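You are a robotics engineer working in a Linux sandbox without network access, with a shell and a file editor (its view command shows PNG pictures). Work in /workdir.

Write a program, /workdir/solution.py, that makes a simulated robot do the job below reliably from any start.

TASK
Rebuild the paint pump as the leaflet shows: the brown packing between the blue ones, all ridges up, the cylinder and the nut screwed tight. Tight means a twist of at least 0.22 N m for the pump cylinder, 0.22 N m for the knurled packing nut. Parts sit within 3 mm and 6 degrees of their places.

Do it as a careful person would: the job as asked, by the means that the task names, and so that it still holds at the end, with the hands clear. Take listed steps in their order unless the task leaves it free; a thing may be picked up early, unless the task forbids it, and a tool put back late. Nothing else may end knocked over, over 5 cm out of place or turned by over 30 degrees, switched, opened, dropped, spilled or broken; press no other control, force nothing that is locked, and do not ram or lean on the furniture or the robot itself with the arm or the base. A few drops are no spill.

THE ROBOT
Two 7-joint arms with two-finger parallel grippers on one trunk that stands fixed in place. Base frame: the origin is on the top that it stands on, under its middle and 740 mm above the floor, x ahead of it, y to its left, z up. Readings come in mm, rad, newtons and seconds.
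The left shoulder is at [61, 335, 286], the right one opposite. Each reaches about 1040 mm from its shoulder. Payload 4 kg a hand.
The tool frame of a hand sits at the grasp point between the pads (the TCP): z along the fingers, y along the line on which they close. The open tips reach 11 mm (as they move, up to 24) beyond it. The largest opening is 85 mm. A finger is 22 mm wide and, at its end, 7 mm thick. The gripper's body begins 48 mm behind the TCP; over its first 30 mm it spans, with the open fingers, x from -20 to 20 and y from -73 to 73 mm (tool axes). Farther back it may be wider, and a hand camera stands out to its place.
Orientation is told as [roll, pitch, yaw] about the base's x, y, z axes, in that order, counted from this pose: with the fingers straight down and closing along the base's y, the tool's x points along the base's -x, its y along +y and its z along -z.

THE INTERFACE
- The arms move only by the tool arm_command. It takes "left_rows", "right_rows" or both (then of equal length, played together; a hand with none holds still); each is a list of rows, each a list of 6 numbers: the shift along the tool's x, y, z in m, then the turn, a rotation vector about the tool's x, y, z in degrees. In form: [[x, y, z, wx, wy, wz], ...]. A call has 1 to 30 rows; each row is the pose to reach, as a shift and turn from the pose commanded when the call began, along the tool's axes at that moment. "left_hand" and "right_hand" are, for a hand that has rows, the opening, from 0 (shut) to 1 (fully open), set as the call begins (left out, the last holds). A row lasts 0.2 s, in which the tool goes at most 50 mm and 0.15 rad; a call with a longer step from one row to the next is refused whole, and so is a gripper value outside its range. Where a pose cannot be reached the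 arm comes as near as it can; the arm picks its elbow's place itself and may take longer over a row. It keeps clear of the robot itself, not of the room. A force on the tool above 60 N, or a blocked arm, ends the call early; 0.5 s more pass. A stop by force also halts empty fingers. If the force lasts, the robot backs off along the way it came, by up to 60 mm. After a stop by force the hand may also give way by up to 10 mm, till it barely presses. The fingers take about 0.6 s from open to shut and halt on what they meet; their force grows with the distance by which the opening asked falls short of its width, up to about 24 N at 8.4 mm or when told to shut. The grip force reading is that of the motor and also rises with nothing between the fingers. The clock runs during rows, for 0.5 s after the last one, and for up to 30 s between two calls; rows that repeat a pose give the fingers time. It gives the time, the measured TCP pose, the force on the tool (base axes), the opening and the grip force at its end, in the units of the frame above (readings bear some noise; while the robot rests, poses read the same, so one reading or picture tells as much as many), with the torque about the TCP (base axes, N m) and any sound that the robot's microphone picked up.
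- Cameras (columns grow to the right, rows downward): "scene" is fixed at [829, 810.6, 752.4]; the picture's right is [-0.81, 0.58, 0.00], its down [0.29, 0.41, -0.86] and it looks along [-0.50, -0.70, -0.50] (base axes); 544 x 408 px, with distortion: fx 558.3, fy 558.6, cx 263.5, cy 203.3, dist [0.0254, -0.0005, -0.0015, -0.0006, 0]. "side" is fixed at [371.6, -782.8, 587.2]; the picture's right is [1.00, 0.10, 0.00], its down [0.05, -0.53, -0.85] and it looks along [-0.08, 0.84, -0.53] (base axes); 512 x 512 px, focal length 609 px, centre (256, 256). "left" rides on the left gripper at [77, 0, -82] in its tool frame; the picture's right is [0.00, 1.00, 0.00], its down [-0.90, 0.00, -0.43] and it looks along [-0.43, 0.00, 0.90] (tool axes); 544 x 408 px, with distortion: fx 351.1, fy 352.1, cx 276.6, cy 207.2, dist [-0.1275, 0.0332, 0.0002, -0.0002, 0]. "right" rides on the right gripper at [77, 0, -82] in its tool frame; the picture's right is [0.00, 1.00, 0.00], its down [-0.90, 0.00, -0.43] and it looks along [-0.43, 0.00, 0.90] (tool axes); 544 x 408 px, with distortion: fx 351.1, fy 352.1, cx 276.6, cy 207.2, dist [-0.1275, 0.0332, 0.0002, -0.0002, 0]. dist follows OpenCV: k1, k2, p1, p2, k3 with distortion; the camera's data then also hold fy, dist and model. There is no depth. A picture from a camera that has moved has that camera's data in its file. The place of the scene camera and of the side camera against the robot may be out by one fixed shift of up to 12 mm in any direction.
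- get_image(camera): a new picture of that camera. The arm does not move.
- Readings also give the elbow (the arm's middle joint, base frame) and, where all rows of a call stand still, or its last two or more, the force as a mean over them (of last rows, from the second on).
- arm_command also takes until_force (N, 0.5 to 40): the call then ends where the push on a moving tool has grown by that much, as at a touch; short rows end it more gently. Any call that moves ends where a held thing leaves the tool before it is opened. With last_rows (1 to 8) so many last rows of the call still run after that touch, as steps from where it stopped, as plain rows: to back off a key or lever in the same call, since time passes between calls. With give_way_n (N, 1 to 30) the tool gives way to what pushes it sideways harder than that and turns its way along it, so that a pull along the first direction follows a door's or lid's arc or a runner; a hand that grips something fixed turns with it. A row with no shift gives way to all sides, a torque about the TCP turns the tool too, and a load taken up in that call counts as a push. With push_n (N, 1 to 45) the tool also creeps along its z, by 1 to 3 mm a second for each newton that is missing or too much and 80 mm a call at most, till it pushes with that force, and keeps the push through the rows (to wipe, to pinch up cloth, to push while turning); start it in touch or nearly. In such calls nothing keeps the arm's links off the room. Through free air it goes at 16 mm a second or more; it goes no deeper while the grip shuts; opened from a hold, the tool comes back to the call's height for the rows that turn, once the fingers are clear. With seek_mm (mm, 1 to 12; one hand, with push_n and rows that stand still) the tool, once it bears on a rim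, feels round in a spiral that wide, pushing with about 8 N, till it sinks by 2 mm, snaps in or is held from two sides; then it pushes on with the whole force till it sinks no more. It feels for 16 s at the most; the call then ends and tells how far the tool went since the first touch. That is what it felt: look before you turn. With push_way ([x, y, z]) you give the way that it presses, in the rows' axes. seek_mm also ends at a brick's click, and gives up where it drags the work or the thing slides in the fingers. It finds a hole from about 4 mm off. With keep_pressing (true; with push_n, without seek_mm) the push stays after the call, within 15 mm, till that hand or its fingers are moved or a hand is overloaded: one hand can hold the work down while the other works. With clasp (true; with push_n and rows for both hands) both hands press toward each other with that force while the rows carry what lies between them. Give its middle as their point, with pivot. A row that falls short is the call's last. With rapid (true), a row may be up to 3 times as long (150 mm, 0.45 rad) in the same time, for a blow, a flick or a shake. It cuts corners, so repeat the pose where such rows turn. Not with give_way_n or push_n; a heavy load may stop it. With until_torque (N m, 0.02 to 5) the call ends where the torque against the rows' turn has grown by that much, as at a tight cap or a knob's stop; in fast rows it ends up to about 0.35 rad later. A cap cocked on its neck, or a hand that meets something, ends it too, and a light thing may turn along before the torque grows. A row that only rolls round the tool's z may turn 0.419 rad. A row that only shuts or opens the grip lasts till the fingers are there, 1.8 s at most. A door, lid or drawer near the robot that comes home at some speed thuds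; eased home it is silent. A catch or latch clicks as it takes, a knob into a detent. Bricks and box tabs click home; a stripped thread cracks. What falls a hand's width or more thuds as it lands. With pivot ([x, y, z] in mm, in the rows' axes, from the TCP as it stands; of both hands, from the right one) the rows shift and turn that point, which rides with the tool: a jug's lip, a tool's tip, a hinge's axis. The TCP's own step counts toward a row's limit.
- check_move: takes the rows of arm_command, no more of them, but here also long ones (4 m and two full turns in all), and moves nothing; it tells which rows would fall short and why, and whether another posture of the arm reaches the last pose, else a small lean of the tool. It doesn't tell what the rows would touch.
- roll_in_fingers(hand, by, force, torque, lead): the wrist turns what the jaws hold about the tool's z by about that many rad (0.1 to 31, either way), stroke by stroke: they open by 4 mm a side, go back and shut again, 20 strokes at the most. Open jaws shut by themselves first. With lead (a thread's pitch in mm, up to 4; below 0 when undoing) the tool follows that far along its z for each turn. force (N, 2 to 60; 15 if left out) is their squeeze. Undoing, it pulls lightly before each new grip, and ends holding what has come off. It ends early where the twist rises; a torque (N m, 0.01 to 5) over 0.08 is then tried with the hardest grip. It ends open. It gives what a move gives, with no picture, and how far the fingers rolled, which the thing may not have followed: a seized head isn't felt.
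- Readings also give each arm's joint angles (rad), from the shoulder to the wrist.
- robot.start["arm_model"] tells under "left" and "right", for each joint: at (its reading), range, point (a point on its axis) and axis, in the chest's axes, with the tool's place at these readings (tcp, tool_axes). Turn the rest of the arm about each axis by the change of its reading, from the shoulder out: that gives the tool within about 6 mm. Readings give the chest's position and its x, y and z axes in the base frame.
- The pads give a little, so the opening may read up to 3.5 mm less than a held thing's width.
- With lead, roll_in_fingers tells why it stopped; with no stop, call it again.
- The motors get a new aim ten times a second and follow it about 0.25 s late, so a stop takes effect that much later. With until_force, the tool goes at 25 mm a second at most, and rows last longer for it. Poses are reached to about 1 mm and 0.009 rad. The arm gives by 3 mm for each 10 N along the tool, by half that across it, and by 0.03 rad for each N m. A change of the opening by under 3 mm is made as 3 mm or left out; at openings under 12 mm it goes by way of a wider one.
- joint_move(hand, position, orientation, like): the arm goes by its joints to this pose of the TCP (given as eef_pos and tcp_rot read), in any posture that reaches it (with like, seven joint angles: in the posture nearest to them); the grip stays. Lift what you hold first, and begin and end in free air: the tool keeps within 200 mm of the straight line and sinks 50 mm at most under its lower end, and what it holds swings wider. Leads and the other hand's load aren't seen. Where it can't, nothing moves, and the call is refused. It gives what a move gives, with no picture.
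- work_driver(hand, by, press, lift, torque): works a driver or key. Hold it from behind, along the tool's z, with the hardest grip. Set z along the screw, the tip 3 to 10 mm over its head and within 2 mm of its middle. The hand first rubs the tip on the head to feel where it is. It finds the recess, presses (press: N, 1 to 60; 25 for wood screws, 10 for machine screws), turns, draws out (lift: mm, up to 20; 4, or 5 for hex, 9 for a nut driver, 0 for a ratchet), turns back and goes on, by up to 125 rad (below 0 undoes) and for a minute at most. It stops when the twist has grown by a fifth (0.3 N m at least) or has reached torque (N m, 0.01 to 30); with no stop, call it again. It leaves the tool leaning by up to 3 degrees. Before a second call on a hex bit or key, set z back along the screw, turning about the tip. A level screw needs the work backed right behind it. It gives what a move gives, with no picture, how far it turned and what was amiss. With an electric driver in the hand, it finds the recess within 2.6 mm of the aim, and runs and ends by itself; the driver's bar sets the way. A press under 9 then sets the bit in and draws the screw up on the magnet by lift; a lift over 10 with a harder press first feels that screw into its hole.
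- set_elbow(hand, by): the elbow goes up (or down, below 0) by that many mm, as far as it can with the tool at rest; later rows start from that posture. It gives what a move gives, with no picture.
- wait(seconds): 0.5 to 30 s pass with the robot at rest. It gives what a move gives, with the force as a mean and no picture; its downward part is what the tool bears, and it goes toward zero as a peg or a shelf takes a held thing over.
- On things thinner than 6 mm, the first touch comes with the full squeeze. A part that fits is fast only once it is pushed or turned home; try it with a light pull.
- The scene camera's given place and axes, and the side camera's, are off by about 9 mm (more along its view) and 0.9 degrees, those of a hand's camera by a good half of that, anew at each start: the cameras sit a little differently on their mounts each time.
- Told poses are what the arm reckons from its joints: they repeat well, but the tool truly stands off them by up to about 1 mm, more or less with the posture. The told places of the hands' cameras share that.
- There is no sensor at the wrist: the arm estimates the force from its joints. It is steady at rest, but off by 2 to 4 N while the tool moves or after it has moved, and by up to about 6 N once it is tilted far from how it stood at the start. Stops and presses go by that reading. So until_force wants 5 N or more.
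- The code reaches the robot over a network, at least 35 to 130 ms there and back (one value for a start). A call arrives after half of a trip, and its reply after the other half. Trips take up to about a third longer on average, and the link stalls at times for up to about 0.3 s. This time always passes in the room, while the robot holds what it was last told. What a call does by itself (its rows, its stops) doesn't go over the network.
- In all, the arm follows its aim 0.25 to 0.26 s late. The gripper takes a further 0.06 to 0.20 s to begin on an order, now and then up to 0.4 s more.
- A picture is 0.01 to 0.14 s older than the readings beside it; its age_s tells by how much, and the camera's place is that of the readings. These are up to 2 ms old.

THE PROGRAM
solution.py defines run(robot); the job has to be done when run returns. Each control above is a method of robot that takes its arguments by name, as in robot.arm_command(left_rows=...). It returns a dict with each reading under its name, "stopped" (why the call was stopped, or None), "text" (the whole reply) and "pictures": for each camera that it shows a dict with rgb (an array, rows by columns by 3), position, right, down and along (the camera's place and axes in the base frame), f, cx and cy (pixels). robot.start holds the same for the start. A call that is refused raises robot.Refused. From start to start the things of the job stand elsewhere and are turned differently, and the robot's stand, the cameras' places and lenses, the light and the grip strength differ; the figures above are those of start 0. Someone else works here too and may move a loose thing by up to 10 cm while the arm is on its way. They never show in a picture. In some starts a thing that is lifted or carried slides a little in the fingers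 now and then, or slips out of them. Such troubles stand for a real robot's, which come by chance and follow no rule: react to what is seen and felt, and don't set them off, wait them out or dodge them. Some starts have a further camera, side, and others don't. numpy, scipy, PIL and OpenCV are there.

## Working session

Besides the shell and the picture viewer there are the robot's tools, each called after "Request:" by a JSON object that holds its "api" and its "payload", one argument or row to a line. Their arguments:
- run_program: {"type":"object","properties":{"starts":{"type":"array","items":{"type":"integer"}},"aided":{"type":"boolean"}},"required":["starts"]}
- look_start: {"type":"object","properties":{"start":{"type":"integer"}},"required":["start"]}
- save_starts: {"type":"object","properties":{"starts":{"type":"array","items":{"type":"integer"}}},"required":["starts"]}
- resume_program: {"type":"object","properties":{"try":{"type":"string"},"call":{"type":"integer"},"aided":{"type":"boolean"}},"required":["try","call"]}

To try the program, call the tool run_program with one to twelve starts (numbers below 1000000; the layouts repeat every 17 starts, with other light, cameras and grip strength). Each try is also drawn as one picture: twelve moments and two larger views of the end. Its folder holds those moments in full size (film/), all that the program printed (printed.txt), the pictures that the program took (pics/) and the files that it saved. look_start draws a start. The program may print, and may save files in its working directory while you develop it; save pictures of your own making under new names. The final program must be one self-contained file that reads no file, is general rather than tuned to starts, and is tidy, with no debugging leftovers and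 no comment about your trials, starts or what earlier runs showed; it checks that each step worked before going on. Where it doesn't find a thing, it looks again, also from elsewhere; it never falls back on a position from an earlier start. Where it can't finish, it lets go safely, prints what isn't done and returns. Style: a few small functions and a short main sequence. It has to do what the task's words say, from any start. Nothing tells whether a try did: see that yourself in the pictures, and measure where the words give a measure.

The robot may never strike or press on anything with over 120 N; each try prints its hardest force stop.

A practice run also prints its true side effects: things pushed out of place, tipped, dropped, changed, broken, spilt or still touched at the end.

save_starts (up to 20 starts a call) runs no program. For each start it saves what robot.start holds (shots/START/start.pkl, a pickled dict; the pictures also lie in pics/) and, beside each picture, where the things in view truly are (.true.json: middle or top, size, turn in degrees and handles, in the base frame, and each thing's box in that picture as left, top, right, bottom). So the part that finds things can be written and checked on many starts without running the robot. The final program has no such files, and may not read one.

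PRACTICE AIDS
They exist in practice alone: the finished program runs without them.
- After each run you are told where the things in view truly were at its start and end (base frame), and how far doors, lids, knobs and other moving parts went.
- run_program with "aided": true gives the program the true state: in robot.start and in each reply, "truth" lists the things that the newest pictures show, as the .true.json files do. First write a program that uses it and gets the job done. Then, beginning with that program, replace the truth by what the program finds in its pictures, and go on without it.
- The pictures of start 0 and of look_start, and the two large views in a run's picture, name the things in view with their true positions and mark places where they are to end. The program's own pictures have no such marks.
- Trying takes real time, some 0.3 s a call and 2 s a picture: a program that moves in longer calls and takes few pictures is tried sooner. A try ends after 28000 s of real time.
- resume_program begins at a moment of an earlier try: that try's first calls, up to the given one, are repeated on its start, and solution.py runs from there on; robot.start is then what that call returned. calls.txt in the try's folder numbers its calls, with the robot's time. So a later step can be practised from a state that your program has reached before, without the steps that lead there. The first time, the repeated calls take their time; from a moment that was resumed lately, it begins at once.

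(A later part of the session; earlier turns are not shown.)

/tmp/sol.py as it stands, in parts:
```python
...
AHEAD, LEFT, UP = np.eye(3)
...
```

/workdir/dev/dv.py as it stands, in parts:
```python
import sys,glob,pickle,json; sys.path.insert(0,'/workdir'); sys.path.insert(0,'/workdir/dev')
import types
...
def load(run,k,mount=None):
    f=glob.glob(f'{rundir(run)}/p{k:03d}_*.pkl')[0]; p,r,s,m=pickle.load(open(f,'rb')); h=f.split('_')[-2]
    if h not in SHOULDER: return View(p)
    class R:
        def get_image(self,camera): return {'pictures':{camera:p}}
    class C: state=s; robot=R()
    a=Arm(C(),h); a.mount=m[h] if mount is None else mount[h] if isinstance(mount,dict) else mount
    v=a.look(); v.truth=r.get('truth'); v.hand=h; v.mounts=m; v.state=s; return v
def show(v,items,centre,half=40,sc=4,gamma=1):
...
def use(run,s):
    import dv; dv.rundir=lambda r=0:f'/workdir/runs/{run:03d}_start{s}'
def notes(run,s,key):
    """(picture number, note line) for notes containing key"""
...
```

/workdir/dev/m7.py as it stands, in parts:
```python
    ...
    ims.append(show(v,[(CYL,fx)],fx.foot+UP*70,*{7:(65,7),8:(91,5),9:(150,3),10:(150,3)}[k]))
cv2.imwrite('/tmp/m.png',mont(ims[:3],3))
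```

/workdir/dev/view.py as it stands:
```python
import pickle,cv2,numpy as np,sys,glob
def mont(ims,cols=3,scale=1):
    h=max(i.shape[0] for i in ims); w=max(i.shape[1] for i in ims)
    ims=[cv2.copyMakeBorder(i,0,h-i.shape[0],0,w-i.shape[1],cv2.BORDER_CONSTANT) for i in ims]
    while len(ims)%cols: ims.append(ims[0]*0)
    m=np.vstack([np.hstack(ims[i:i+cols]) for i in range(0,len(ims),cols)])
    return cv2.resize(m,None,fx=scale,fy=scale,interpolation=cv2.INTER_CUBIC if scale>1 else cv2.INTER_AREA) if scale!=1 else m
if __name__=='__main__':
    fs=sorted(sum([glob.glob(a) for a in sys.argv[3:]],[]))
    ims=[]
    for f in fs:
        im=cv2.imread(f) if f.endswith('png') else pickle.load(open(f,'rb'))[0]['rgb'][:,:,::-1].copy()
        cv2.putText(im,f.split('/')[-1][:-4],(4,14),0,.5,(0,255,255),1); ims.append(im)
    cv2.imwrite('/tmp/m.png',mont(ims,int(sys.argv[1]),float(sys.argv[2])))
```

```bash
cd /workdir && cat > /tmp/t.py <<'EOF'
import sys; sys.path.insert(0,'/workdir/dev')
from dv import *
import dv
dv.use(28,11); ims=[]
for n,c,h in ((31,(217,-279,8),60),(32,(217,-279,8),60),(96,(501,-322,20),90),(94,(501,-322,20),60)):
    ims.append(cv2.resize(show(load(28,n),[],np.array(c,float),half=h,sc=3),(330,330)))
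for key in ('spot green','spot lower','spot brown','spot brass'):
    n,l=notes(28,11,key)[1]; v=load(28,n); c=np.array(l[l.index('[')+1:l.index(']')].split(),float)
    ims.append(cv2.resize(show(v,[],c+3*UP,half=45,sc=4),(330,330)))
cv2.imwrite('/tmp/m.png',np.vstack([np.hstack(ims[:4]),np.hstack(ims[4:])]))
for n in (17,18,19): v=load(28,n); print(v.eye.round(), v.tcp.round())
print([(t['name'],t['size']) for t in load(28,n).truth]); print([(t['name'],t['size'],t.get('foot_top_z')) for t in load(28,notes(28,11,'spot green')[0][0]).truth])
EOF
python3 /tmp/t.py; for s in 3 10 11 13 7 1 2 4; do grep inhand runs/028_start$s/log.txt | python3 -c "
import sys,re,numpy as np
for l in sys.stdin:
    a=np.array(re.findall(r'\[([^\]]*)\]',l)[1].split(),float)
    if np.linalg.norm(a)>2: print($s,l[5:].strip())
"; done
```

```text
[ 280. -173.  272.] [ 209. -218.  184.]
[ 202. -151.  273.] [ 122. -176.  185.]
[ 319. -237.  371.] [ 284. -221.  255.]
[('valve seat', [28.0, 28.0, 6.0]), ('valve ball', [16.0, 16.0, 16.0]), ('ball guide', [28.0, 28.0, 23.0]), ('black seal', [48.0, 48.0, 4.0]), ('piston rod', [20.0, 20.0, 122.0]), ('green gland', [28.0, 28.0, 5.0]), ('blue packing', [28.0, 28.0, 4.0]), ('brown packing', [28.0, 28.0, 4.0]), ('blue packing', [28.0, 28.0, 4.0]), ('brass gland', [28.0, 28.0, 7.0]), ('pump cylinder', [49.0, 49.0, 104.0]), ('knurled packing nut', [50.0, 50.0, 26.0]), ('leaflet', [420.0, 193.0, 265.0]), ('valve parts board', [210.0, 140.0, 29.0]), ('packing board', [210.0, 140.0, 22.0])]
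[('valve seat', [28.0, 28.0, 6.0], [38.0, 44.0]), ('valve ball', [16.0, 16.0, 16.0], [41.0, 58.0]), ('ball guide', [28.0, 28.0, 23.0], [44.0, 67.0]), ('black seal', [48.0, 48.0, 4.0], [38.0, 42.0]), ('piston rod', [20.0, 20.0, 122.0], [72.0, 194.0]), ('green gland', [28.0, 28.0, 5.0], [19.0, 24.0]), ('blue packing', [28.0, 28.0, 4.0], [19.0, 24.0]), ('brown packing', [28.0, 28.0, 4.0], [19.0, 24.0]), ('blue packing', [28.0, 28.0, 4.0], [19.0, 24.0]), ('brass gland', [28.0, 28.0, 7.0], [19.0, 26.0]), ('pump cylinder', [49.0, 49.0, 104.0], [42.0, 146.0]), ('knurled packing nut', [50.0, 50.0, 26.0], [0.0, 26.0]), ('packing board', [210.0, 140.0, 22.0], [0.0, 22.0]), ('leaflet', [420.0, 193.0, 265.0], [0.0, 265.0])]
11 inhand valve seat [ 6.29 -0.   26.67] [ 1.05  0.07 -3.67] [-1.1 -1.7] 0.56
11 inhand valve seat [ 7.33  0.   23.  ] [ 1.78 -0.02 -3.47] [-0.1 -0. ] 0.63
2 inhand brass gland [ 0.26 -0.   24.5 ] [ 0.    0.31 -2.73] [-1.4  0.6] 0.52
2 inhand brass gland [ 0.26  0.   21.77] [ 1.46  0.2  -2.78] [ 0.9 -0.2] 0.67
```

View /tmp/m.png

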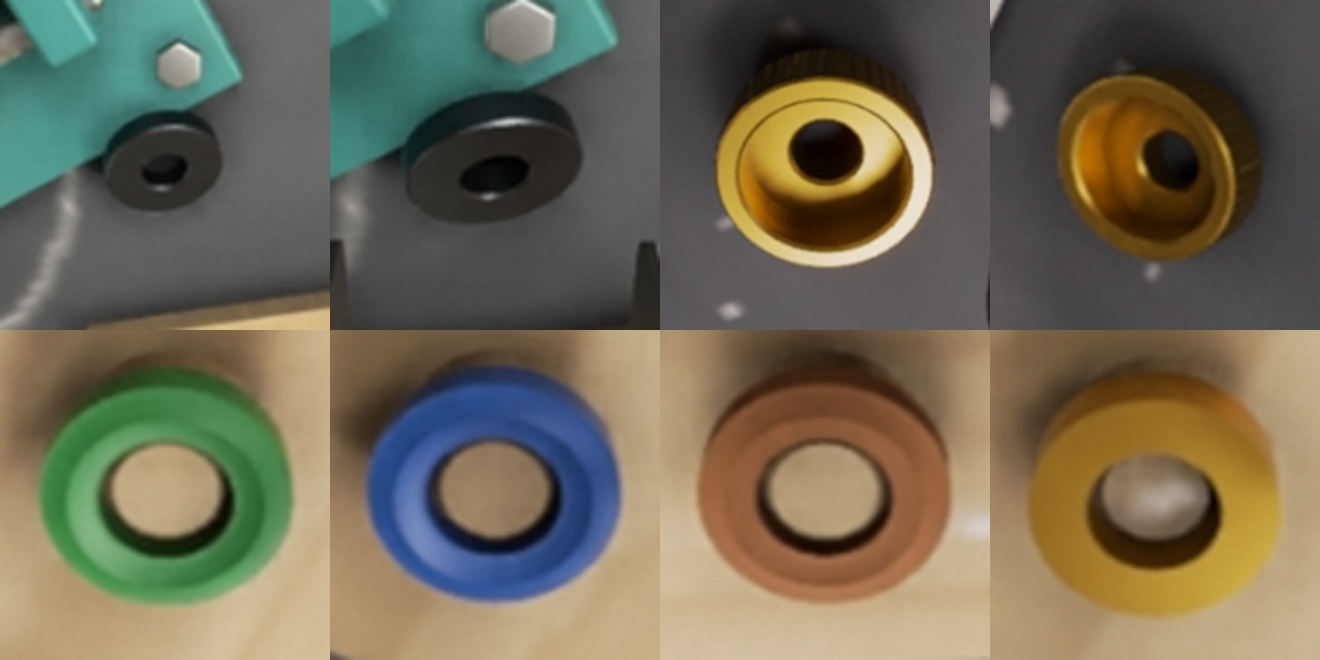

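```bash
cd /workdir && wc -l dev/src/*.py && cat dev/src/a_head.py dev/src/b_vision.py dev/src/c_arm.py
```

```text
   69 dev/src/a_head.py
  214 dev/src/b_vision.py
   96 dev/src/c_arm.py
  114 dev/src/d_plan.py
   46 dev/src/e_parts.py
  169 dev/src/f_cell.py
  210 dev/src/g_survey.py
  250 dev/src/h_job.py
 1168 total
"""Rebuild the paint pump in the leaflet's order. Lengths are in mm, angles in rad."""
from collections import namedtuple
from contextlib import suppress
from functools import cached_property
from itertools import islice, product

import cv2
import numpy as np
from scipy.optimize import least_squares
from scipy.spatial.transform import Rotation

AHEAD, LEFT, UP = np.eye(3)
DOWN = np.diag([-1.0, 1.0, -1.0])  # the tool's axes at roll = pitch = yaw = 0


class Trouble(Exception):
    """A step that could not be done."""


class NoWay(Trouble):
    """An arm can't get to a place."""


class Lost(Trouble):
    """A part is not where it was taken to be."""


def turned(vector):
    return Rotation.from_rotvec(vector).as_matrix()


def spin(axis, angle):
    return turned(np.multiply.outer(angle, axis))


def wrap(angle):
    return (angle + np.pi) % (2 * np.pi) - np.pi


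def length(v):
    return np.linalg.norm(v, axis=-1)


def unit(v):
    return v / length(v)[..., None]


def circle(n):
    """n angles all round."""
    return np.linspace(0, 2 * np.pi, int(n), endpoint=False)


def toward(angle):
    """The level unit vector with this bearing."""
    return np.stack([np.cos(angle), np.sin(angle), 0 * angle], axis=-1)


def at(place, z):
    """The point at height z over a place."""
    return np.array([place[0], place[1], z], float)


def apart(a, b):
    """Distance in plan."""
    return float(np.hypot(a[0] - b[0], a[1] - b[1]))


def bearing(v):
    return float(np.arctan2(v[1], v[0]))

# ---------------------------------------------------------------- seeing round things

class Shape:
    """A solid of revolution: its half section as (radius, height) corners, the corners that
    show as edges (the clearest first), and the upright walls whose flanks show."""

    def __init__(self, section, edges, walls=()):
        self.section = np.array(section, float)
        self.edges, self.walls = self.section[list(edges)], walls
        self.radius, self.height = self.section.max(axis=0)
        solid = np.zeros((1500, 300), np.uint8)
        cv2.fillPoly(solid, [np.round((self.section + [0, 10]) * 10).astype(np.int32)], 1)
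        self.solid = cv2.erode(solid, np.ones((3, 3), np.uint8))

    def outline(self, eye):
        """Points and tangents of the edges that can be seen from eye, in the shape's frame."""
        points, tangents = [], []
        for r, z in self.edges:
            out = toward(circle(24 + 2.5 * r))
            points.append(r * out + z * UP)
            tangents.append(np.cross(UP, out))
        for r, low, high in self.walls:
            if np.hypot(*eye[:2]) > 1.5 * r:
                z = np.arange(low, high, 1.5)
                for a in bearing(eye) + np.arccos(r / np.hypot(*eye[:2])) * np.array([-1, 1]):
                    points.append(np.c_[r * np.cos(a) + 0 * z, r * np.sin(a) + 0 * z, z])
                    tangents.append(np.tile(UP, (len(z), 1)))
        points, tangents = np.vstack(points), np.vstack(tangents)
        steps = np.r_[np.arange(0.4, 5, 0.4), np.arange(5, 110, 1.5)]
        ray = points[:, None] + unit(eye - points)[:, None] * steps[:, None]
        row = np.clip(np.round((ray[..., 2] + 10) * 10), 0, 1499).astype(int)
        column = np.clip(np.round(np.hypot(ray[..., 0], ray[..., 1]) * 10), 0, 299).astype(int)
        seen = ~self.solid[row, column].any(axis=1)
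        return points[seen], tangents[seen]


class Torus(Shape):
    def __init__(self, radius, height):
        self.radius, self.height, self.edges = radius, height, np.array([[radius, height / 2]])

    def outline(self, eye):
        out = toward(circle(80))
        middle = out * (self.radius - self.height / 2) + self.height / 2 * UP
        across = unit(np.cross(np.cross(UP, out), eye - middle)) * self.height / 2
        return middle + across, np.cross(UP, out)


class MirrorBall(Shape):
    """What shows of a polished ball is the mirrored rim of what it rests on."""

    def __init__(self, radius):
        self.radius, self.height, self.edges = radius, 2 * radius, np.array([[0.8 * radius, 1.2 * radius]])

    def outline(self, eye):
        points = self.radius * (UP + unit(unit(eye - self.radius * UP) + unit(toward(circle(48)) - 0.27 * UP)))
        return points, unit(np.roll(points, -1, axis=0) - np.roll(points, 1, axis=0))


class View:
    """A picture and the pose of its camera, corrected by the error of the camera's mount."""

    def __init__(self, picture, mount=np.zeros(6)):
        self.rgb = picture["rgb"]
        self.size = np.array(self.rgb.shape[1::-1])
        self.focal = np.array([picture["f"], picture.get("fy", picture["f"])])
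        self.middle = np.array([picture["cx"], picture["cy"]])
        self.dist = np.array(picture.get("dist", np.zeros(5)), float)
        self.told = (np.array(picture["position"], float),
                     np.array([picture[k] for k in ("right", "down", "along")], float).T)
        self.free = np.ones(self.rgb.shape[:2], np.uint8)
        self.remount(mount)

    def remount(self, mount):
        position, axes = self.told
        self.eye, self.axes = position + axes @ mount[:3], axes @ turned(mount[3:])

    def project(self, points):
        local = (np.asarray(points, float) - self.eye) @ self.axes
        depth = np.maximum(local[..., 2], 1.0)
        x, y = np.clip(local[..., 0] / depth, -2, 2), np.clip(local[..., 1] / depth, -2, 2)
        k1, k2, p1, p2, k3 = self.dist
        r = x * x + y * y
        gain = 1 + r * (k1 + r * (k2 + r * k3))
        bent = np.stack([x * gain + 2 * p1 * x * y + p2 * (r + 2 * x * x),
                         y * gain + p1 * (r + 2 * y * y) + 2 * p2 * x * y], axis=-1)
        return bent * self.focal + self.middle

    def on_level(self, pixel, z):
        """Where the ray through a pixel meets the height z."""
        flat = ((np.asarray(pixel, float) - self.middle) / self.focal).reshape(1, 1, 2)
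        ray = self.axes @ np.append(cv2.undistortPoints(flat, np.eye(3), self.dist).ravel(), 1)
        return self.eye + ray * (z - self.eye[2]) / ray[2]

    def shows(self, pixels):
        inside = ((pixels > 2) & (pixels < self.size - 3)).all(axis=-1)
        u, v = np.moveaxis(np.clip(np.round(pixels), 0, self.size - 1).astype(int), -1, 0)
        return inside & (self.free[v, u] > 0)

    def colours(self, points):
        """The colours at some points; NaN where they don't show."""
        pixels = self.project(points)
        u, v = np.moveaxis(np.clip(np.round(pixels), 0, self.size - 1).astype(int), -1, 0)
        return np.where(self.shows(pixels)[..., None], self.blurred[v, u], np.nan)

    def scale(self, point):
        """Pixels to the millimetre at a point."""
        return self.focal[0] / np.linalg.norm(point - self.eye)

    @cached_property
    def blurred(self):
        return cv2.GaussianBlur(self.rgb.astype(np.float32), (0, 0), 0.8) + 5

    @cached_property
    def smooth(self):
        return np.sqrt(self.blurred + 5) * (20 / np.sqrt(np.percentile(self.blurred, 70) / 135))

    @cached_property
    def edge_maps(self):
        """For twelve directions, how clearly an edge with that normal runs through each pixel."""
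        gx = cv2.Sobel(self.smooth, -1, 1, 0, scale=0.125)
        gy = cv2.Sobel(self.smooth, -1, 0, 1, scale=0.125)
        xx, xy, yy = (gx * gx).sum(2), (gx * gy).sum(2), (gy * gy).sum(2)
        total = xx + yy + 1e-3
        maps = []
        for a in np.arange(12) * np.pi / 12:
            share = (xx * np.cos(a) ** 2 + xy * np.sin(2 * a) + yy * np.sin(a) ** 2) / total
            maps.append((share ** 4 * total / (total + 16) * self.free).astype(np.float32))
        return maps

    def trace(self, shape, foot, axes=np.eye(3)):
        """A shape's outline as it would show: its points, their pixels and normals there."""
        points, tangents = shape.outline((self.eye - foot) @ axes)
        world = foot + points @ axes.T
        pixels = self.project(world)
        along = unit(self.project(world + 0.1 * tangents @ axes.T) - pixels + 1e-9)
        return points, pixels, np.c_[along[:, 1], -along[:, 0]]

    def match(self, shape, foot, reach, axes=np.eye(3)):
        """Slide a shape's outline over the picture by up to reach; gives the best score and shift."""
        _, pixels, normals = self.trace(shape, foot, axes)
        n = int(np.ceil(reach * self.scale(foot + shape.height * UP)))
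        bins = np.round(np.arctan2(normals[:, 1], normals[:, 0]) * 12 / np.pi).astype(int) % 12
        votes, count = np.zeros((2, 2 * n + 1, 2 * n + 1), np.float32)
        for pixel, k in zip(np.round(pixels).astype(int), bins):
            (u0, v0), (u1, v1) = np.clip(pixel - n, 0, self.size), np.clip(pixel + n + 1, 0, self.size)
            window = np.s_[v0 - pixel[1] + n:v1 - pixel[1] + n, u0 - pixel[0] + n:u1 - pixel[0] + n]
            if u1 > u0 and v1 > v0:
                votes[window] += self.edge_maps[k][v0:v1, u0:u1]
                count[window] += self.free[v0:v1, u0:u1]
        score = votes / np.maximum(count, 0.7 * len(pixels) + 1)
        v, u = np.unravel_index(score.argmax(), score.shape)
        return float(score[v, u]), np.array([u - n, v - n], float)

    def edges_near(self, shape, foot, axes, width):
        """The edges within width pixels of a shape's outline: its points, their pixels and normals."""
        points, pixels, normals = self.trace(shape, foot, axes)
        steps = np.arange(-width - 0.75, width + 0.76, 0.25)
        line = (pixels[:, None] + normals[:, None] * steps[:, None]).astype(np.float32)
        colour = cv2.remap(self.smooth, line[..., 0], line[..., 1], cv2.INTER_CUBIC)
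        slope = np.linalg.norm(colour[:, 6:] - colour[:, :-6], axis=2)
        peak = slope.argmax(axis=1)
        good = (peak > 0) & (peak < slope.shape[1] - 1) & (slope.max(axis=1) > 5) & self.shows(pixels)
        found = pixels + normals * steps[peak + 3, None]
        return points[good], found[good], normals[good]

    def misfit(self, edges, foot, axes=np.eye(3)):
        points, pixels, normals = edges
        return ((self.project(foot + points @ axes.T) - pixels) * normals).sum(axis=1)


Fix = namedtuple("Fix", "foot axes score")


def refine(views, shape, foot, rise=0.0, lean=0.0, axes=np.eye(3)):
    """Fit a shape to the edges round it. rise and lean tell how unsure its height and tilt are."""
    def pose(x):
        return foot + x[:3], turned([x[3], x[4], 0]) @ axes

    def residuals(x):
        return np.concatenate([v.misfit(e, *pose(x)) for v, e in zip(views, edges)] + [x / doubt])

    doubt = np.array([20, 20, rise + 1e-3, lean + 1e-5, lean + 1e-5])
    x = np.zeros(5)
    for width in (2.5, 1.5, 1.5):
        edges = [v.edges_near(shape, *pose(x), width) for v in views]
        x = least_squares(residuals, x, loss="soft_l1", f_scale=0.3, x_scale=doubt, max_nfev=12).x
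    return Fix(*pose(x), np.mean([v.match(shape, pose(x)[0], 0, pose(x)[1])[0] for v in views]))


def locate(view, shape, foot, reach, rise=0.0, lean=0.0, axes=np.eye(3)):
    """Find a shape within reach of a guess for its foot."""
    best = None
    for dz in np.linspace(-rise, rise, 2 * int(rise / 4) + 1) if rise >= 4 else [0.0]:
        guess = foot + dz * UP
        for span in (reach, min(reach, 3)):
            score, shift = view.match(shape, guess, span, axes)
            edge = guess + axes[:, 2] * shape.edges[:, 1].mean()
            guess = guess + view.on_level(view.project(edge) + shift, edge[2]) - edge
        if best is None or score > best[0]:
            best = score, guess
    return refine([view], shape, best[1], rise, lean, axes)


def solve_mount(views, edges, mount, foot):
    """Fit the camera's mount and the place of a thing on the bench to its edges in several views."""
    def residuals(x):
        for view in views:
            view.remount(x[:6])
        return np.concatenate([v.misfit(e, at(x[6:], 0)) for v, e in zip(views, edges)] + [x[:6] / doubt[:6]])

    doubt = np.array([6, 6, 10, 0.01, 0.01, 0.01, 10, 10])
    x = least_squares(residuals, np.r_[mount, foot[:2]], loss="soft_l1", f_scale=0.3, x_scale=doubt, max_nfev=25).x
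    return x[:6], at(x[6:], 0), float(np.median(np.abs(residuals(x))))


# ---------------------------------------------------------------- the arms' geometry

UPPER_ARM, FOREARM, HAND = 420.8, 314.4, 309.5
JOINT_LIMITS = np.array([3.054, 2.199, 3.054, 2.53, 3.054, 2.042, 3.054])
JOINT_EASE = np.array([2.5, 1.7, 2.4, 2.4, 2.2, 1.7, 1.5])  # beyond these the elbow is apt to swing
SHOULDER = {"left": np.array([60.0, 330, 286]), "right": np.array([60.0, -330, 286])}
SENSE = {"left": np.array([-1.0, 1, 1, 1, 1, 1, 1]), "right": np.array([1.0, 1, -1, 1, -1, 1, -1])}
SWIVELS = np.linspace(-0.9, 0.9, 13)
CAMERA = np.array([77.0, 0, -82])
CAMERA_TILT = 0.4456
CAMERA_AXES = spin(LEFT, -CAMERA_TILT) @ spin(UP, np.pi / 2)  # right, down and along, in the tool's frame


def tip_reach(width):
    """How far the fingertips stand beyond the TCP at an opening."""
    return np.sqrt(57.15 ** 2 - (width / 2 - 5.3) ** 2) - 33.05


def hand_axes(side, lean=0.0):
    """Fingers down, the camera toward the bearing side, the hand's top leaning that way by lean."""
    return spin(UP, side - np.pi) @ spin(LEFT, -lean) @ DOWN


def hand_boxes(width):
    """The fingers, the gripper and its camera: lowest and highest corners in the tool's frame."""
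    y = width / 2
    return np.array([[[-11, -y - 9, -15], [11, y + 9, 24]], [[-20, -y - 34, -80], [20, y + 34, -15]],
                     [[-30, -45, -95], [30, 45, -78]], [[-38, -38, -145], [38, 38, -90]],
                     [[30, -18, -125], [98, 18, -76]], [[-56, -22, -122], [-30, 22, -80]],
                     [[0, -46, -170], [78, 46, -138]]])


def skeleton(hand, joints):
    """Elbow, wrist, TCP and tool axes of postures."""
    a = (joints * SENSE[hand]).T
    upper = spin(UP, a[0]) @ spin(LEFT, a[1])
    fore = upper @ spin(UP, a[2]) @ spin(LEFT, a[3])
    axes = fore @ spin(UP, a[4]) @ spin(LEFT, a[5]) @ spin(UP, a[6] + np.pi)
    elbow = SHOULDER[hand] + UPPER_ARM * upper[..., 2]
    wrist = elbow + FOREARM * fore[..., 2]
    return elbow, wrist, wrist + HAND * axes[..., 2], axes


def postures(hand, tcp, axes):
    """The joint angles for a pose, by the elbow's swivel and by the eight ways to bend the arm."""
    reach = tcp - HAND * axes[:, 2] - SHOULDER[hand]
    span, line = length(reach), unit(reach)
    over = unit(UP - line[2] * line)
    along = (UPPER_ARM ** 2 - FOREARM ** 2 + span ** 2) / (2 * span)
    upper = along * line + np.sqrt(UPPER_ARM ** 2 - along ** 2) * (
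        np.outer(np.cos(SWIVELS), over) + np.outer(np.sin(SWIVELS), np.cross(line, over)))
    frame, angles = np.tile(np.eye(3), (len(SWIVELS), 1, 1)), []
    for link in (upper, reach - upper, axes[:, 2], -axes[:, 0]):
        x, y, z = (link[..., None] * frame).sum(axis=1).T
        angles += [np.arctan2(y, x), np.arctan2(np.hypot(x, y), z)]
        frame = frame @ spin(UP, angles[-2]) @ spin(LEFT, angles[-1])
    flips = np.array(list(product((0, 1), repeat=3))) @ np.eye(7)[1::2]
    shifts = np.pi * (np.roll(flips, 1, axis=1) + np.roll(flips, -1, axis=1))
    return wrap(np.array(angles[:7]).T[:, None] * (1 - 2 * flips) + shifts) * SENSE[hand]


def beads(a, b, radius):
    """Spheres (x, y, z, radius) that fill a rod from a to b."""
    n = int(length(np.subtract(b, a)) / (0.8 * radius)) + 2
    return np.c_[np.linspace(a, b, n), np.full(n, radius)]


def arm_beads(hand, joints):
    elbow, wrist, tcp, axes = skeleton(hand, joints)
    return np.vstack([beads(SHOULDER[hand], elbow, 56), beads(elbow, wrist, 54), beads(wrist, tcp - 170 * axes[:, 2], 50),
                      beads(tcp - 170 * axes[:, 2], tcp - 40 * axes[:, 2], 75), beads(tcp, tcp + axes @ CAMERA, 45)])


# The mast with a fence behind it, so that the arms pass in front; its foot; the arms' own feet.
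TRUNK = np.vstack([beads([-6, 0, 100], [-110, 0, 1000], 23), beads([-85, 0, 80], [-85, 0, 90], 40),
                   *(beads([x, 0, 300], [x - 60, 0, 800], 40) for x in (-120, -260)),
                   *(beads([66, y, 98], [-60, y, 84], 10) for y in (-17, 0, 17)),
                   *(beads(at(p, 22), at(0.6 * p, 62), 23) for p in 31 * toward(circle(9))),
                   *(beads(at(p, 0), p, 52) for p in SHOULDER.values())])


def rod_gap(a, b, radius, spheres):
    """The least distances from rods to a set of spheres."""
    offset, along = spheres[:, :3] - a[:, None], (b - a)[:, None]
    share = np.clip((offset * along).sum(axis=2) / (1e-6 + (along * along).sum(axis=2)), 0, 1)
    return (length(offset - share[..., None] * along) - spheres[:, 3]).min(axis=1) - radius


def hand_gap(tcp, axes, width, spheres):
    """The least distances from the hand, in several poses, to a set of spheres."""
    near = spheres[(length(spheres[:, :3] - tcp[:, None]) - spheres[:, 3]).min(axis=0) < 230]
    local, boxes = ((near[:, :3] - tcp[:, None]) @ axes)[:, :, None], hand_boxes(width)
    outside = np.maximum(np.maximum(boxes[:, 0] - local, local - boxes[:, 1]), 0)
    return (length(outside) - near[:, 3:]).min(axis=(1, 2), initial=60)
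```

```bash
cd /workdir && cat dev/src/d_plan.py dev/src/e_parts.py dev/src/f_cell.py
```

```text
# ---------------------------------------------------------------- keeping clear

Load = namedtuple("Load", "foot low high radius width")  # a held thing and a rod that holds it, in the tool's frame
Stance = namedtuple("Stance", "cost tcp axes joints")
NO_LOAD = Load(*np.zeros((3, 3)), 0.0, 0.0)
NO_STANCE = Stance(np.inf, None, None, None)
SIDES = circle(24)


def ranked(stances):
    return sorted((stance for stance in stances if stance.cost < np.inf), key=lambda stance: stance.cost)


class Space:
    """Where an arm may go: clear of things and of its mate, the other arm (both given as spheres),
    and of the wall and its shelf behind the vise."""

    def __init__(self, hand, things, mate, vise, back, width, load):
        self.hand, self.spheres = hand, np.vstack([things, mate])
        self.berth = np.vstack([mate + [0, 0, 0, 14], beads(at(mate[0], 0), mate[0, :3], 57)])  # which the robot insists on
        self.vise, self.back, self.width, self.load = vise, back, width, load

    def wall_gap(self, points, radius):
        room = 490 - (points - self.vise) @ self.back
        return np.minimum(room, 0.53 * room + 0.85 * (634 - points[:, 2])) - radius

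    def arm_gaps(self, elbow, wrist):
        shoulder = SHOULDER[self.hand]
        return np.c_[rod_gap(shoulder + 0.4 * (elbow - shoulder), elbow, 58, self.spheres),
                     rod_gap(elbow, wrist, 56, self.spheres), self.wall_gap(elbow, 60)]

    def hand_gaps(self, tcp, axes):
        wrist, flange = tcp - HAND * axes[..., 2], tcp - 170 * axes[..., 2]
        _, low, high, radius, _ = self.load
        wall = [self.wall_gap(wrist, 55), self.wall_gap(tcp - 50 * axes[..., 2], 75), self.wall_gap(tcp + axes @ CAMERA, 30)]
        return np.c_[rod_gap(wrist, flange, 50, self.spheres), hand_gap(tcp, axes, self.width, self.spheres),
                     rod_gap(tcp + axes @ low, tcp + axes @ high, radius, self.spheres), np.min(wall, axis=0),
                     15 + 3 * hand_gap(tcp, axes, 72, self.berth)]

    def stance(self, poses, now):
        """The easiest posture for the first of some poses, from which the others can be reached."""
        def crowding(gaps):
            return np.where(gaps < 3, np.inf, (np.maximum(30 - gaps, 0) / 10) ** 2).sum(axis=-1)

        tcp, axes = (np.array(column) for column in zip(*poses))
        spans = length(tcp - HAND * axes[..., 2] - SHOULDER[self.hand])
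        if spans.min() < 258 or spans.max() > 722:
            return NO_STANCE
        cost = crowding(self.hand_gaps(tcp, axes).min(axis=0)) + (max(spans.max() - 690, 0) / 20) ** 2
        if cost == np.inf:
            return NO_STANCE
        first, last = postures(self.hand, *poses[0]), postures(self.hand, *poses[-1])
        gaps = [self.arm_gaps(*skeleton(self.hand, joints[:, 0])[:2]) for joints in (first, last)]
        cost = cost + crowding(np.minimum(*gaps)) + SWIVELS ** 2
        nearest = np.abs(wrap(first[:, :, None] - last[:, None])).sum(axis=3).argmin(axis=2)
        last = first + wrap(np.take_along_axis(last, nearest[..., None], 1) - first)
        bent = np.maximum(np.abs(first), np.abs(last))
        strain = np.where(bent > JOINT_LIMITS - 0.05, np.inf, 3 * np.maximum(bent - JOINT_EASE, 0) ** 2)
        cost = cost[:, None] + strain.sum(axis=2) + 0.25 * np.abs(first - now).sum(axis=2)
        cost[(first * now < 0)[..., [3, 5]].any(axis=2) | (np.abs(first - now)[..., [2, 4]] > 3).any(axis=2)] = np.inf
        cost[np.abs((first * SENSE[self.hand])[..., [0, 2]].sum(axis=2)) > 3] = np.inf  # wound round its own back
        if self.wall_gap(SHOULDER[self.hand][None] + UPPER_ARM * UP, 60) < 20:  # no headroom to swing the elbow over
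            cost[first[..., 1] * now[1] < 0] = np.inf
        best = np.unravel_index(cost.argmin(), cost.shape)
        return Stance(cost[best], *poses[0], first[best])

    def gaps(self, joints):
        """How far each piece of the arm stays from things on its way, and the hand from the boards."""
        elbow, wrist, tcp, axes = skeleton(self.hand, joints)
        height = np.minimum(tcp[:, 2] - 70, (tcp + axes @ self.load.low)[:, 2] - self.load.radius - 35)
        return np.c_[self.hand_gaps(tcp, axes), self.arm_gaps(elbow, wrist), height]

    def free(self, start, end):
        """Whether the way by the joints from one posture to another is clear; its ends may be close to things."""
        share = np.linspace(0, 1, int(np.abs(end - start).max() / 0.05) + 3)[:, None]
        way = start + share * (end - start)
        _, _, tcp, axes = skeleton(self.hand, way)
        stray = length(np.cross(tcp - tcp[0], unit(tcp[-1] - tcp[0] + 1e-6)))
        if stray.max() > 170 or tcp[:, 2].min() < tcp[[0, -1], 2].min() - 35 or axes[:, 2, 2].max() > -np.cos(0.65):
            return False
        gaps = self.gaps(way)
        return (gaps > (1 - share) * np.minimum(gaps[0], 25) + share * np.minimum(gaps[-1], 25) - 7).all()

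    def routes(self, start, goal):
        """Clear ways from one posture to another, as lists of postures; the shortest come first."""
        if self.free(start, goal):
            yield [goal]
        chance, n = np.random.default_rng(0), 2500
        share = np.clip(chance.uniform(-0.3, 1.3, (n, 1)), 0, 1)
        stops = start + share * (goal - start) + chance.normal(0, 1, (n, 7)) * chance.uniform(0.05, 0.5, (n, 1))
        stops[:, 6] += chance.normal(0, 0.5, n)
        stops = stops[(np.abs(stops) < JOINT_LIMITS - 0.1).all(axis=1) & (np.abs(stops[:, [3, 5]]) > 0.45).all(axis=1)]
        stops = stops[skeleton(self.hand, stops)[3][:, 2, 2] < -np.cos(0.45)]
        gaps = self.gaps(np.vstack([start, goal, stops]))
        nodes = np.vstack([start, goal, stops[(gaps[2:] > np.minimum(gaps[:2].min(axis=0) + 15, 25)).all(axis=1)]])
        change = np.abs(nodes[:, None] - nodes)
        costs = (0.5 + change.max(axis=2) + 0.3 * change.sum(axis=2)) * (1 - np.eye(len(nodes)))
        ways, spent, offers = {0: []}, np.zeros(len(nodes)), np.full_like(costs, np.inf)
        offers[0, 2:] = costs[0, 2:] + 2 * costs[2:, 1]
        for _ in range(600):
            a, b = np.unravel_index(offers.argmin(), offers.shape)
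            if offers[a, b] == np.inf:
                return
            offers[a, b] = np.inf
            if not self.free(nodes[a], nodes[b]):
                continue
            if b == 1:
                yield ways[a] + [goal]
            else:
                ways[b], spent[b] = ways[a] + [nodes[b]], spent[a] + costs[a, b]
                offers[b] = spent[b] + costs[b] + 2 * costs[:, 1]
                offers[:, list(ways)] = np.inf


# ---------------------------------------------------------------- the parts

def ring(inner, height, edges=(2, 1, 3)):
    return Shape([(inner, 0), (13.87, 0), (13.87, height), (inner, height)], edges)


HOUSING = Shape([(6.25, 10), (25.7, 10), (25.7, 37.3), (18, 38), (17.9, 54.2), (14.7, 53.3), (14.6, 38.5), (6.25, 38.5)],
                [4, 2, 5, 7])
CAGE = Shape([(9.15, 0), (13.85, 0), (13.85, 23), (9.15, 23), (0, 22.9), (0, 20), (9.15, 20)], [2, 1, 3], [(13.85, 1, 22)])
BARREL = Shape([(20, 0), (24.6, 0), (24.6, 15), (19.5, 20.5), (19.6, 84), (17.9, 86), (17.9, 104), (15.3, 104),
                (14.5, 103), (14.5, 80), (11, 78), (11, 20), (20, 20)], [6, 2, 3, 4])
PISTON = Shape([(0, 0), (10, 0), (10, 16), (6.8, 16), (6.8, 119.7), (5, 122), (0, 122)], [5, 2, 4])
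CAP = Shape([(20, 0), (25, 0), (25, 18), (15, 19), (15, 26), (8.2, 26), (8.2, 16), (20, 16)], [2, 1, 4, 5])
SEAT_HOLE = ring(5.3, 5.7, [3])
STEEL, BLACK, COBALT, GOLD = (0.06, 0.12), None, (-0.35, -0.42), (0.27, 1.0)  # log of red/green and of green/blue


class Part(namedtuple("Part", "name shape width grip tint clear laid rim past let_go home")):
    """width: between the fingers; grip: the fingertips' height over its foot; clear: the least score of its
    outline in the pump. The rest are heights of its foot: where it is laid out, first meets the pump,
    is past all that could catch it, is let go, and belongs."""

    opening = property(lambda self: self.width + 13)
    slack = property(lambda self: self.shape.height - self.grip)  # how far it can slide before it falls


SEAT = Part("valve seat", ring(5.3, 5.7, (2, 1)), 27.5, 2.5, STEEL, 0.55, 19, 54, 53.6, 50, 38)
BALL = Part("valve ball", MirrorBall(8), 16, 4.5, STEEL, 0.7, 18, 54, 53, 51, 41)
GUIDE = Part("ball guide", CAGE, 27.5, 14, (0.5, 0.9), 0.6, 9, 57, 48, 44, 44)
SEAL = Part("black seal", Torus(23.6, 4), 47, 0, BLACK, 0.55, 19, 67, 43, 39, 38)
CYLINDER = Part("pump cylinder", BARREL, 39, 68, STEEL, 0.62, 0, 67, 52.5, 47, 42)
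ROD = Part("piston rod", PISTON, 13.6, 95, STEEL, 0.3, 9, 146, 77, 72, 72)
GREEN = Part("green gland", ring(7.4, 4), 27.5, -2, (-0.5, 0.58), 0, 19, 194, 185, 153, 124.5)
BLUE = Part("lower blue packing", ring(7.4, 3.6), 27.5, -2, COBALT, 0, 19, 194, 185, 153, 129)
BROWN = Part("brown packing", ring(7.4, 3.6), 27.5, -2, (0.44, 0.52), 0, 19, 194, 185, 153, 133.5)
TOP_BLUE = Part("upper blue packing", ring(7.4, 3.6), 27.5, -2, COBALT, 0, 19, 194, 185, 153, 138)
BRASS = Part("brass gland", ring(7.4, 7), 27.5, -1, GOLD, 0.4, 19, 194, 185, 153, 142.5)
NUT = Part("packing nut", CAP, 50, 7, GOLD, 0.55, 0, 194, 147, 140, 137)
PARTS = [SEAT, BALL, GUIDE, SEAL, CYLINDER, ROD, GREEN, BLUE, BROWN, TOP_BLUE, BRASS, NUT]

# The pegs and sockets of the two boards.
BOARDS = [{SEAT: (70, 0), BALL: (0, 0), GUIDE: (-70, 0), SEAL: (45, 68), ROD: (-45, 70)},
          {GREEN: (65, 0), BLUE: (-65, 70), BROWN: (0, 0), TOP_BLUE: (0, 70), BRASS: (65, 70)}]
BOARD_TOP = 9


# ---------------------------------------------------------------- the robot at its bench

class Arm:
    def __init__(self, cell, hand):
        self.cell, self.hand = cell, hand
        self.aim = self.tcp, self.axes  # the pose last commanded
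        self.mount = np.zeros(6)  # the error of the camera's mount
        self.pump = None  # the pump's axis as this arm's own camera and joints tell it
        self.load = NO_LOAD

    def reading(self, name):
        return np.array(self.cell.state[f"{self.hand}_{name}"], float)

    tcp = property(lambda self: self.reading("eef_pos"))
    joints = property(lambda self: self.reading("joint angles"))
    width = property(lambda self: float(self.reading("gripper_width")))
    axes = property(lambda self: Rotation.from_euler("xyz", self.reading("tcp_rot")).as_matrix() @ DOWN)
    lean = property(lambda self: -np.arcsin(self.aim[1][2, 0]))
    other = property(lambda self: self.cell.arms["left" if self.hand == "right" else "right"])

    def call(self, control, **arguments):
        reply = self.cell.state = getattr(self.cell.robot, control)(**arguments)
        if self.width < self.load.width - 5:
            self.cell.state = self.cell.robot.wait(seconds=0.6)
            self.load = self.load._replace(width=self.width)
            if self.width < 2.5:
                self.load, self.aim = NO_LOAD, (self.tcp, self.axes)
                raise Lost(f"the part slipped out of the {self.hand} hand")
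        return reply

    def space(self, width=None, load=None, without=(), alone=False):
        mate = arm_beads(self.other.hand, self.other.joints)[:1 if alone else None]
        return Space(self.hand, self.cell.obstacles(without), mate, self.cell.vise, self.cell.back, width or self.width, load or self.load)

    def stances(self, space, way, leans=(0.0,), sides=SIDES):
        """The stances for the poses that way gives for the hand's axes, the easiest first."""
        return ranked(space.stance(way(hand_axes(side, lean)), self.joints) for lean in leans for side in sides)

    def travel(self, stances):
        """Go by the joints, round all that is in the way, to the first stance that can be reached."""
        for stance in stances[:4]:
            for _ in range(3):
                start = self.joints
                for route in islice(self.space().routes(start, stance.joints), 4):
                    if all(self.swing(q, *skeleton(self.hand, q)[2:]) for q in route[:-1]) and \
                            self.swing(stance.joints, stance.tcp, stance.axes):
                        return stance
                    if length(self.joints - start) > 0.05:
                        break
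                if length(self.joints - start) <= 0.05:
                    break
        raise NoWay(f"the {self.hand} arm finds no clear way")

    def swing(self, joints, tcp, axes):
        try:
            self.call("joint_move", hand=self.hand, position=tcp.tolist(), like=joints.tolist(),
                      orientation=Rotation.from_matrix(axes @ DOWN).as_euler("xyz").tolist())
        except self.cell.robot.Refused:
            return False
        there = length(self.tcp - tcp) < 4
        self.aim = (tcp, axes) if there else (self.tcp, self.axes)
        return there

    def through(self, poses, opening=None, **options):
        """Play poses, one to a row; tells whether the call ran to its end."""
        tcp, axes = self.aim
        options[f"{self.hand}_rows"] = [
            [*(p - tcp) @ axes / 1000, *Rotation.from_matrix(axes.T @ a).as_rotvec(degrees=True)] for p, a in poses]
        if opening is not None:
            options[f"{self.hand}_hand"] = float(np.clip(opening / 85, 0, 1))
        reply = self.call("arm_command", **options)
        there = not reply["stopped"] and length(self.tcp - poses[-1][0]) < 2.5
        self.aim = poses[-1] if there else (self.tcp, self.axes)
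        if not there and "out of reach" in reply["text"]:
            raise NoWay(f"the {self.hand} arm falls short")
        return not reply["stopped"]

    def move(self, tcp, axes=None, step=30.0, hold=1, **options):
        """Go in a straight line, step mm a row, and rest for hold rows."""
        here, now = self.aim
        turn = np.zeros(3) if axes is None else Rotation.from_matrix(axes @ now.T).as_rotvec()
        n = min(int(max(length(tcp - here) / step, length(turn) / 0.13)) + 1, 30 - hold)
        shares = np.minimum(np.arange(1, n + hold + 1) / n, 1)
        return self.through([(here + s * (tcp - here), turned(s * turn) @ now) for s in shares], **options)

    def settle(self, tcp, within=0.6, **options):
        """Move, and correct what is left in plan."""
        if not self.move(tcp, **options):
            return False
        for _ in range(4):
            if apart(self.tcp, tcp) < within:
                break
            self.move(self.aim[0] + 0.7 * (tcp - self.tcp))
        return True

    def grip(self, opening, rows=3):
        self.through([self.aim] * rows, opening)

    def withdraw(self, opening):
        """Open the fingers and draw them back."""
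        self.load = NO_LOAD
        with suppress(NoWay):
            self.grip(opening)
            self.move(self.aim[0] - 85 * self.aim[1][:, 2], step=20)

    def look(self):
        """A picture from the hand, with the fingers masked out."""
        view = View(self.cell.robot.get_image(camera=self.hand)["pictures"][self.hand])
        view.tcp, view.tool_axes = self.tcp, view.told[1] @ CAMERA_AXES.T
        view.told = view.tcp + view.tool_axes @ CAMERA, view.told[1]
        view.remount(self.mount)
        half, tip = self.width / 2, tip_reach(self.width)
        for side, (x, inner, outer, low, high) in product((-1, 1), (
                (11, half, half + 7, tip - 38, tip), (7, half + 5, half + 18, tip - 38, tip - 8), (20, half + 1, 75, -60, tip - 38))):
            corners = np.array(list(product((-x, x), (side * inner, side * outer), (low, high))))
            pixels = view.project(view.tcp + corners @ view.tool_axes.T)
            cv2.fillConvexPoly(view.free, cv2.convexHull(np.round(pixels).astype(np.int32)), 0)
        view.free = cv2.erode(view.free, np.ones((5, 5), np.uint8))
        return view

    def viewpoints(self, point, distance, leans=(0.0, -0.22, -CAMERA_TILT), sides=SIDES, off=(0, 0)):
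        """Stances with the camera at a distance from a point, which shows off its middle by off."""
        sight = CAMERA + distance * unit(CAMERA_AXES @ [*off, 1])
        return self.stances(self.space(), lambda axes: [(point - axes @ sight, axes)], leans, sides)

    def park(self):
        """Stand out of the other arm's way to the work that is left."""
        def nearness(joints):
            points = np.vstack(skeleton(self.hand, joints[None])[:3])
            return sum((max(room - min(apart(*pair) for pair in product(points, places)), 0) / 40) ** 2 for places, room in (
                ([self.cell.vise, *self.cell.loose.values()], 320), ([SHOULDER[self.other.hand]], 700)))

        if nearness(self.joints) > 1:
            space, stances = self.space(), []
            for radius, side in product((280, 380, 480), np.linspace(-1.8, 1.8, 13)):
                tcp = at(SHOULDER[self.hand] + radius * toward(side), 320)
                stances += self.stances(space, lambda axes: [(tcp, axes)], sides=side + np.array([-1.3, 0, 1.3]))[:1]
            better = [s for s in stances if nearness(s.joints) < 0.7 * nearness(self.joints) - 0.5]
            with suppress(NoWay):
                self.travel(ranked(s._replace(cost=s.cost + nearness(s.joints)) for s in better))


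class Cell:
    """The robot, and what it knows of the bench."""

    def __init__(self, robot):
        self.robot, self.state = robot, robot.start
        self.arms = {hand: Arm(self, hand) for hand in SHOULDER}
        self.vise, self.back = np.zeros(3), np.zeros(3)  # the housing's place, and the way to the wall
        self.leaflet = np.zeros((0, 4))
        self.loose = {}  # the feet of the parts that are still to fit
        self.top = HOUSING.height  # of the pump so far
        self.busy = None  # the arm that worked last

    def obstacles(self, without=()):
        spheres = [TRUNK, self.leaflet]
        if HOUSING not in without:
            along = np.cross(UP, self.back)
            spheres += [beads(self.vise + 20 * UP, at(self.vise, min(self.top, 146) - 14), 26),
                        beads(at(self.vise, 40), at(self.vise, self.top - 6), 9)]
            spheres += [beads(at(self.vise + d * self.back - w * along, z), at(self.vise + d * self.back + w * along, z), r)
                        for d, w, z, r in ((-52, 62, 2, 11), (52, 62, 2, 11), (-32, 38, 18, 17), (32, 38, 18, 17))]
        for part, foot in self.loose.items():
            if part not in without:
                radius, height = part.shape.radius, part.shape.height
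                spheres.append(beads(foot + (height - 0.8 * radius) * UP, foot, radius))
        return np.vstack(spheres)
```

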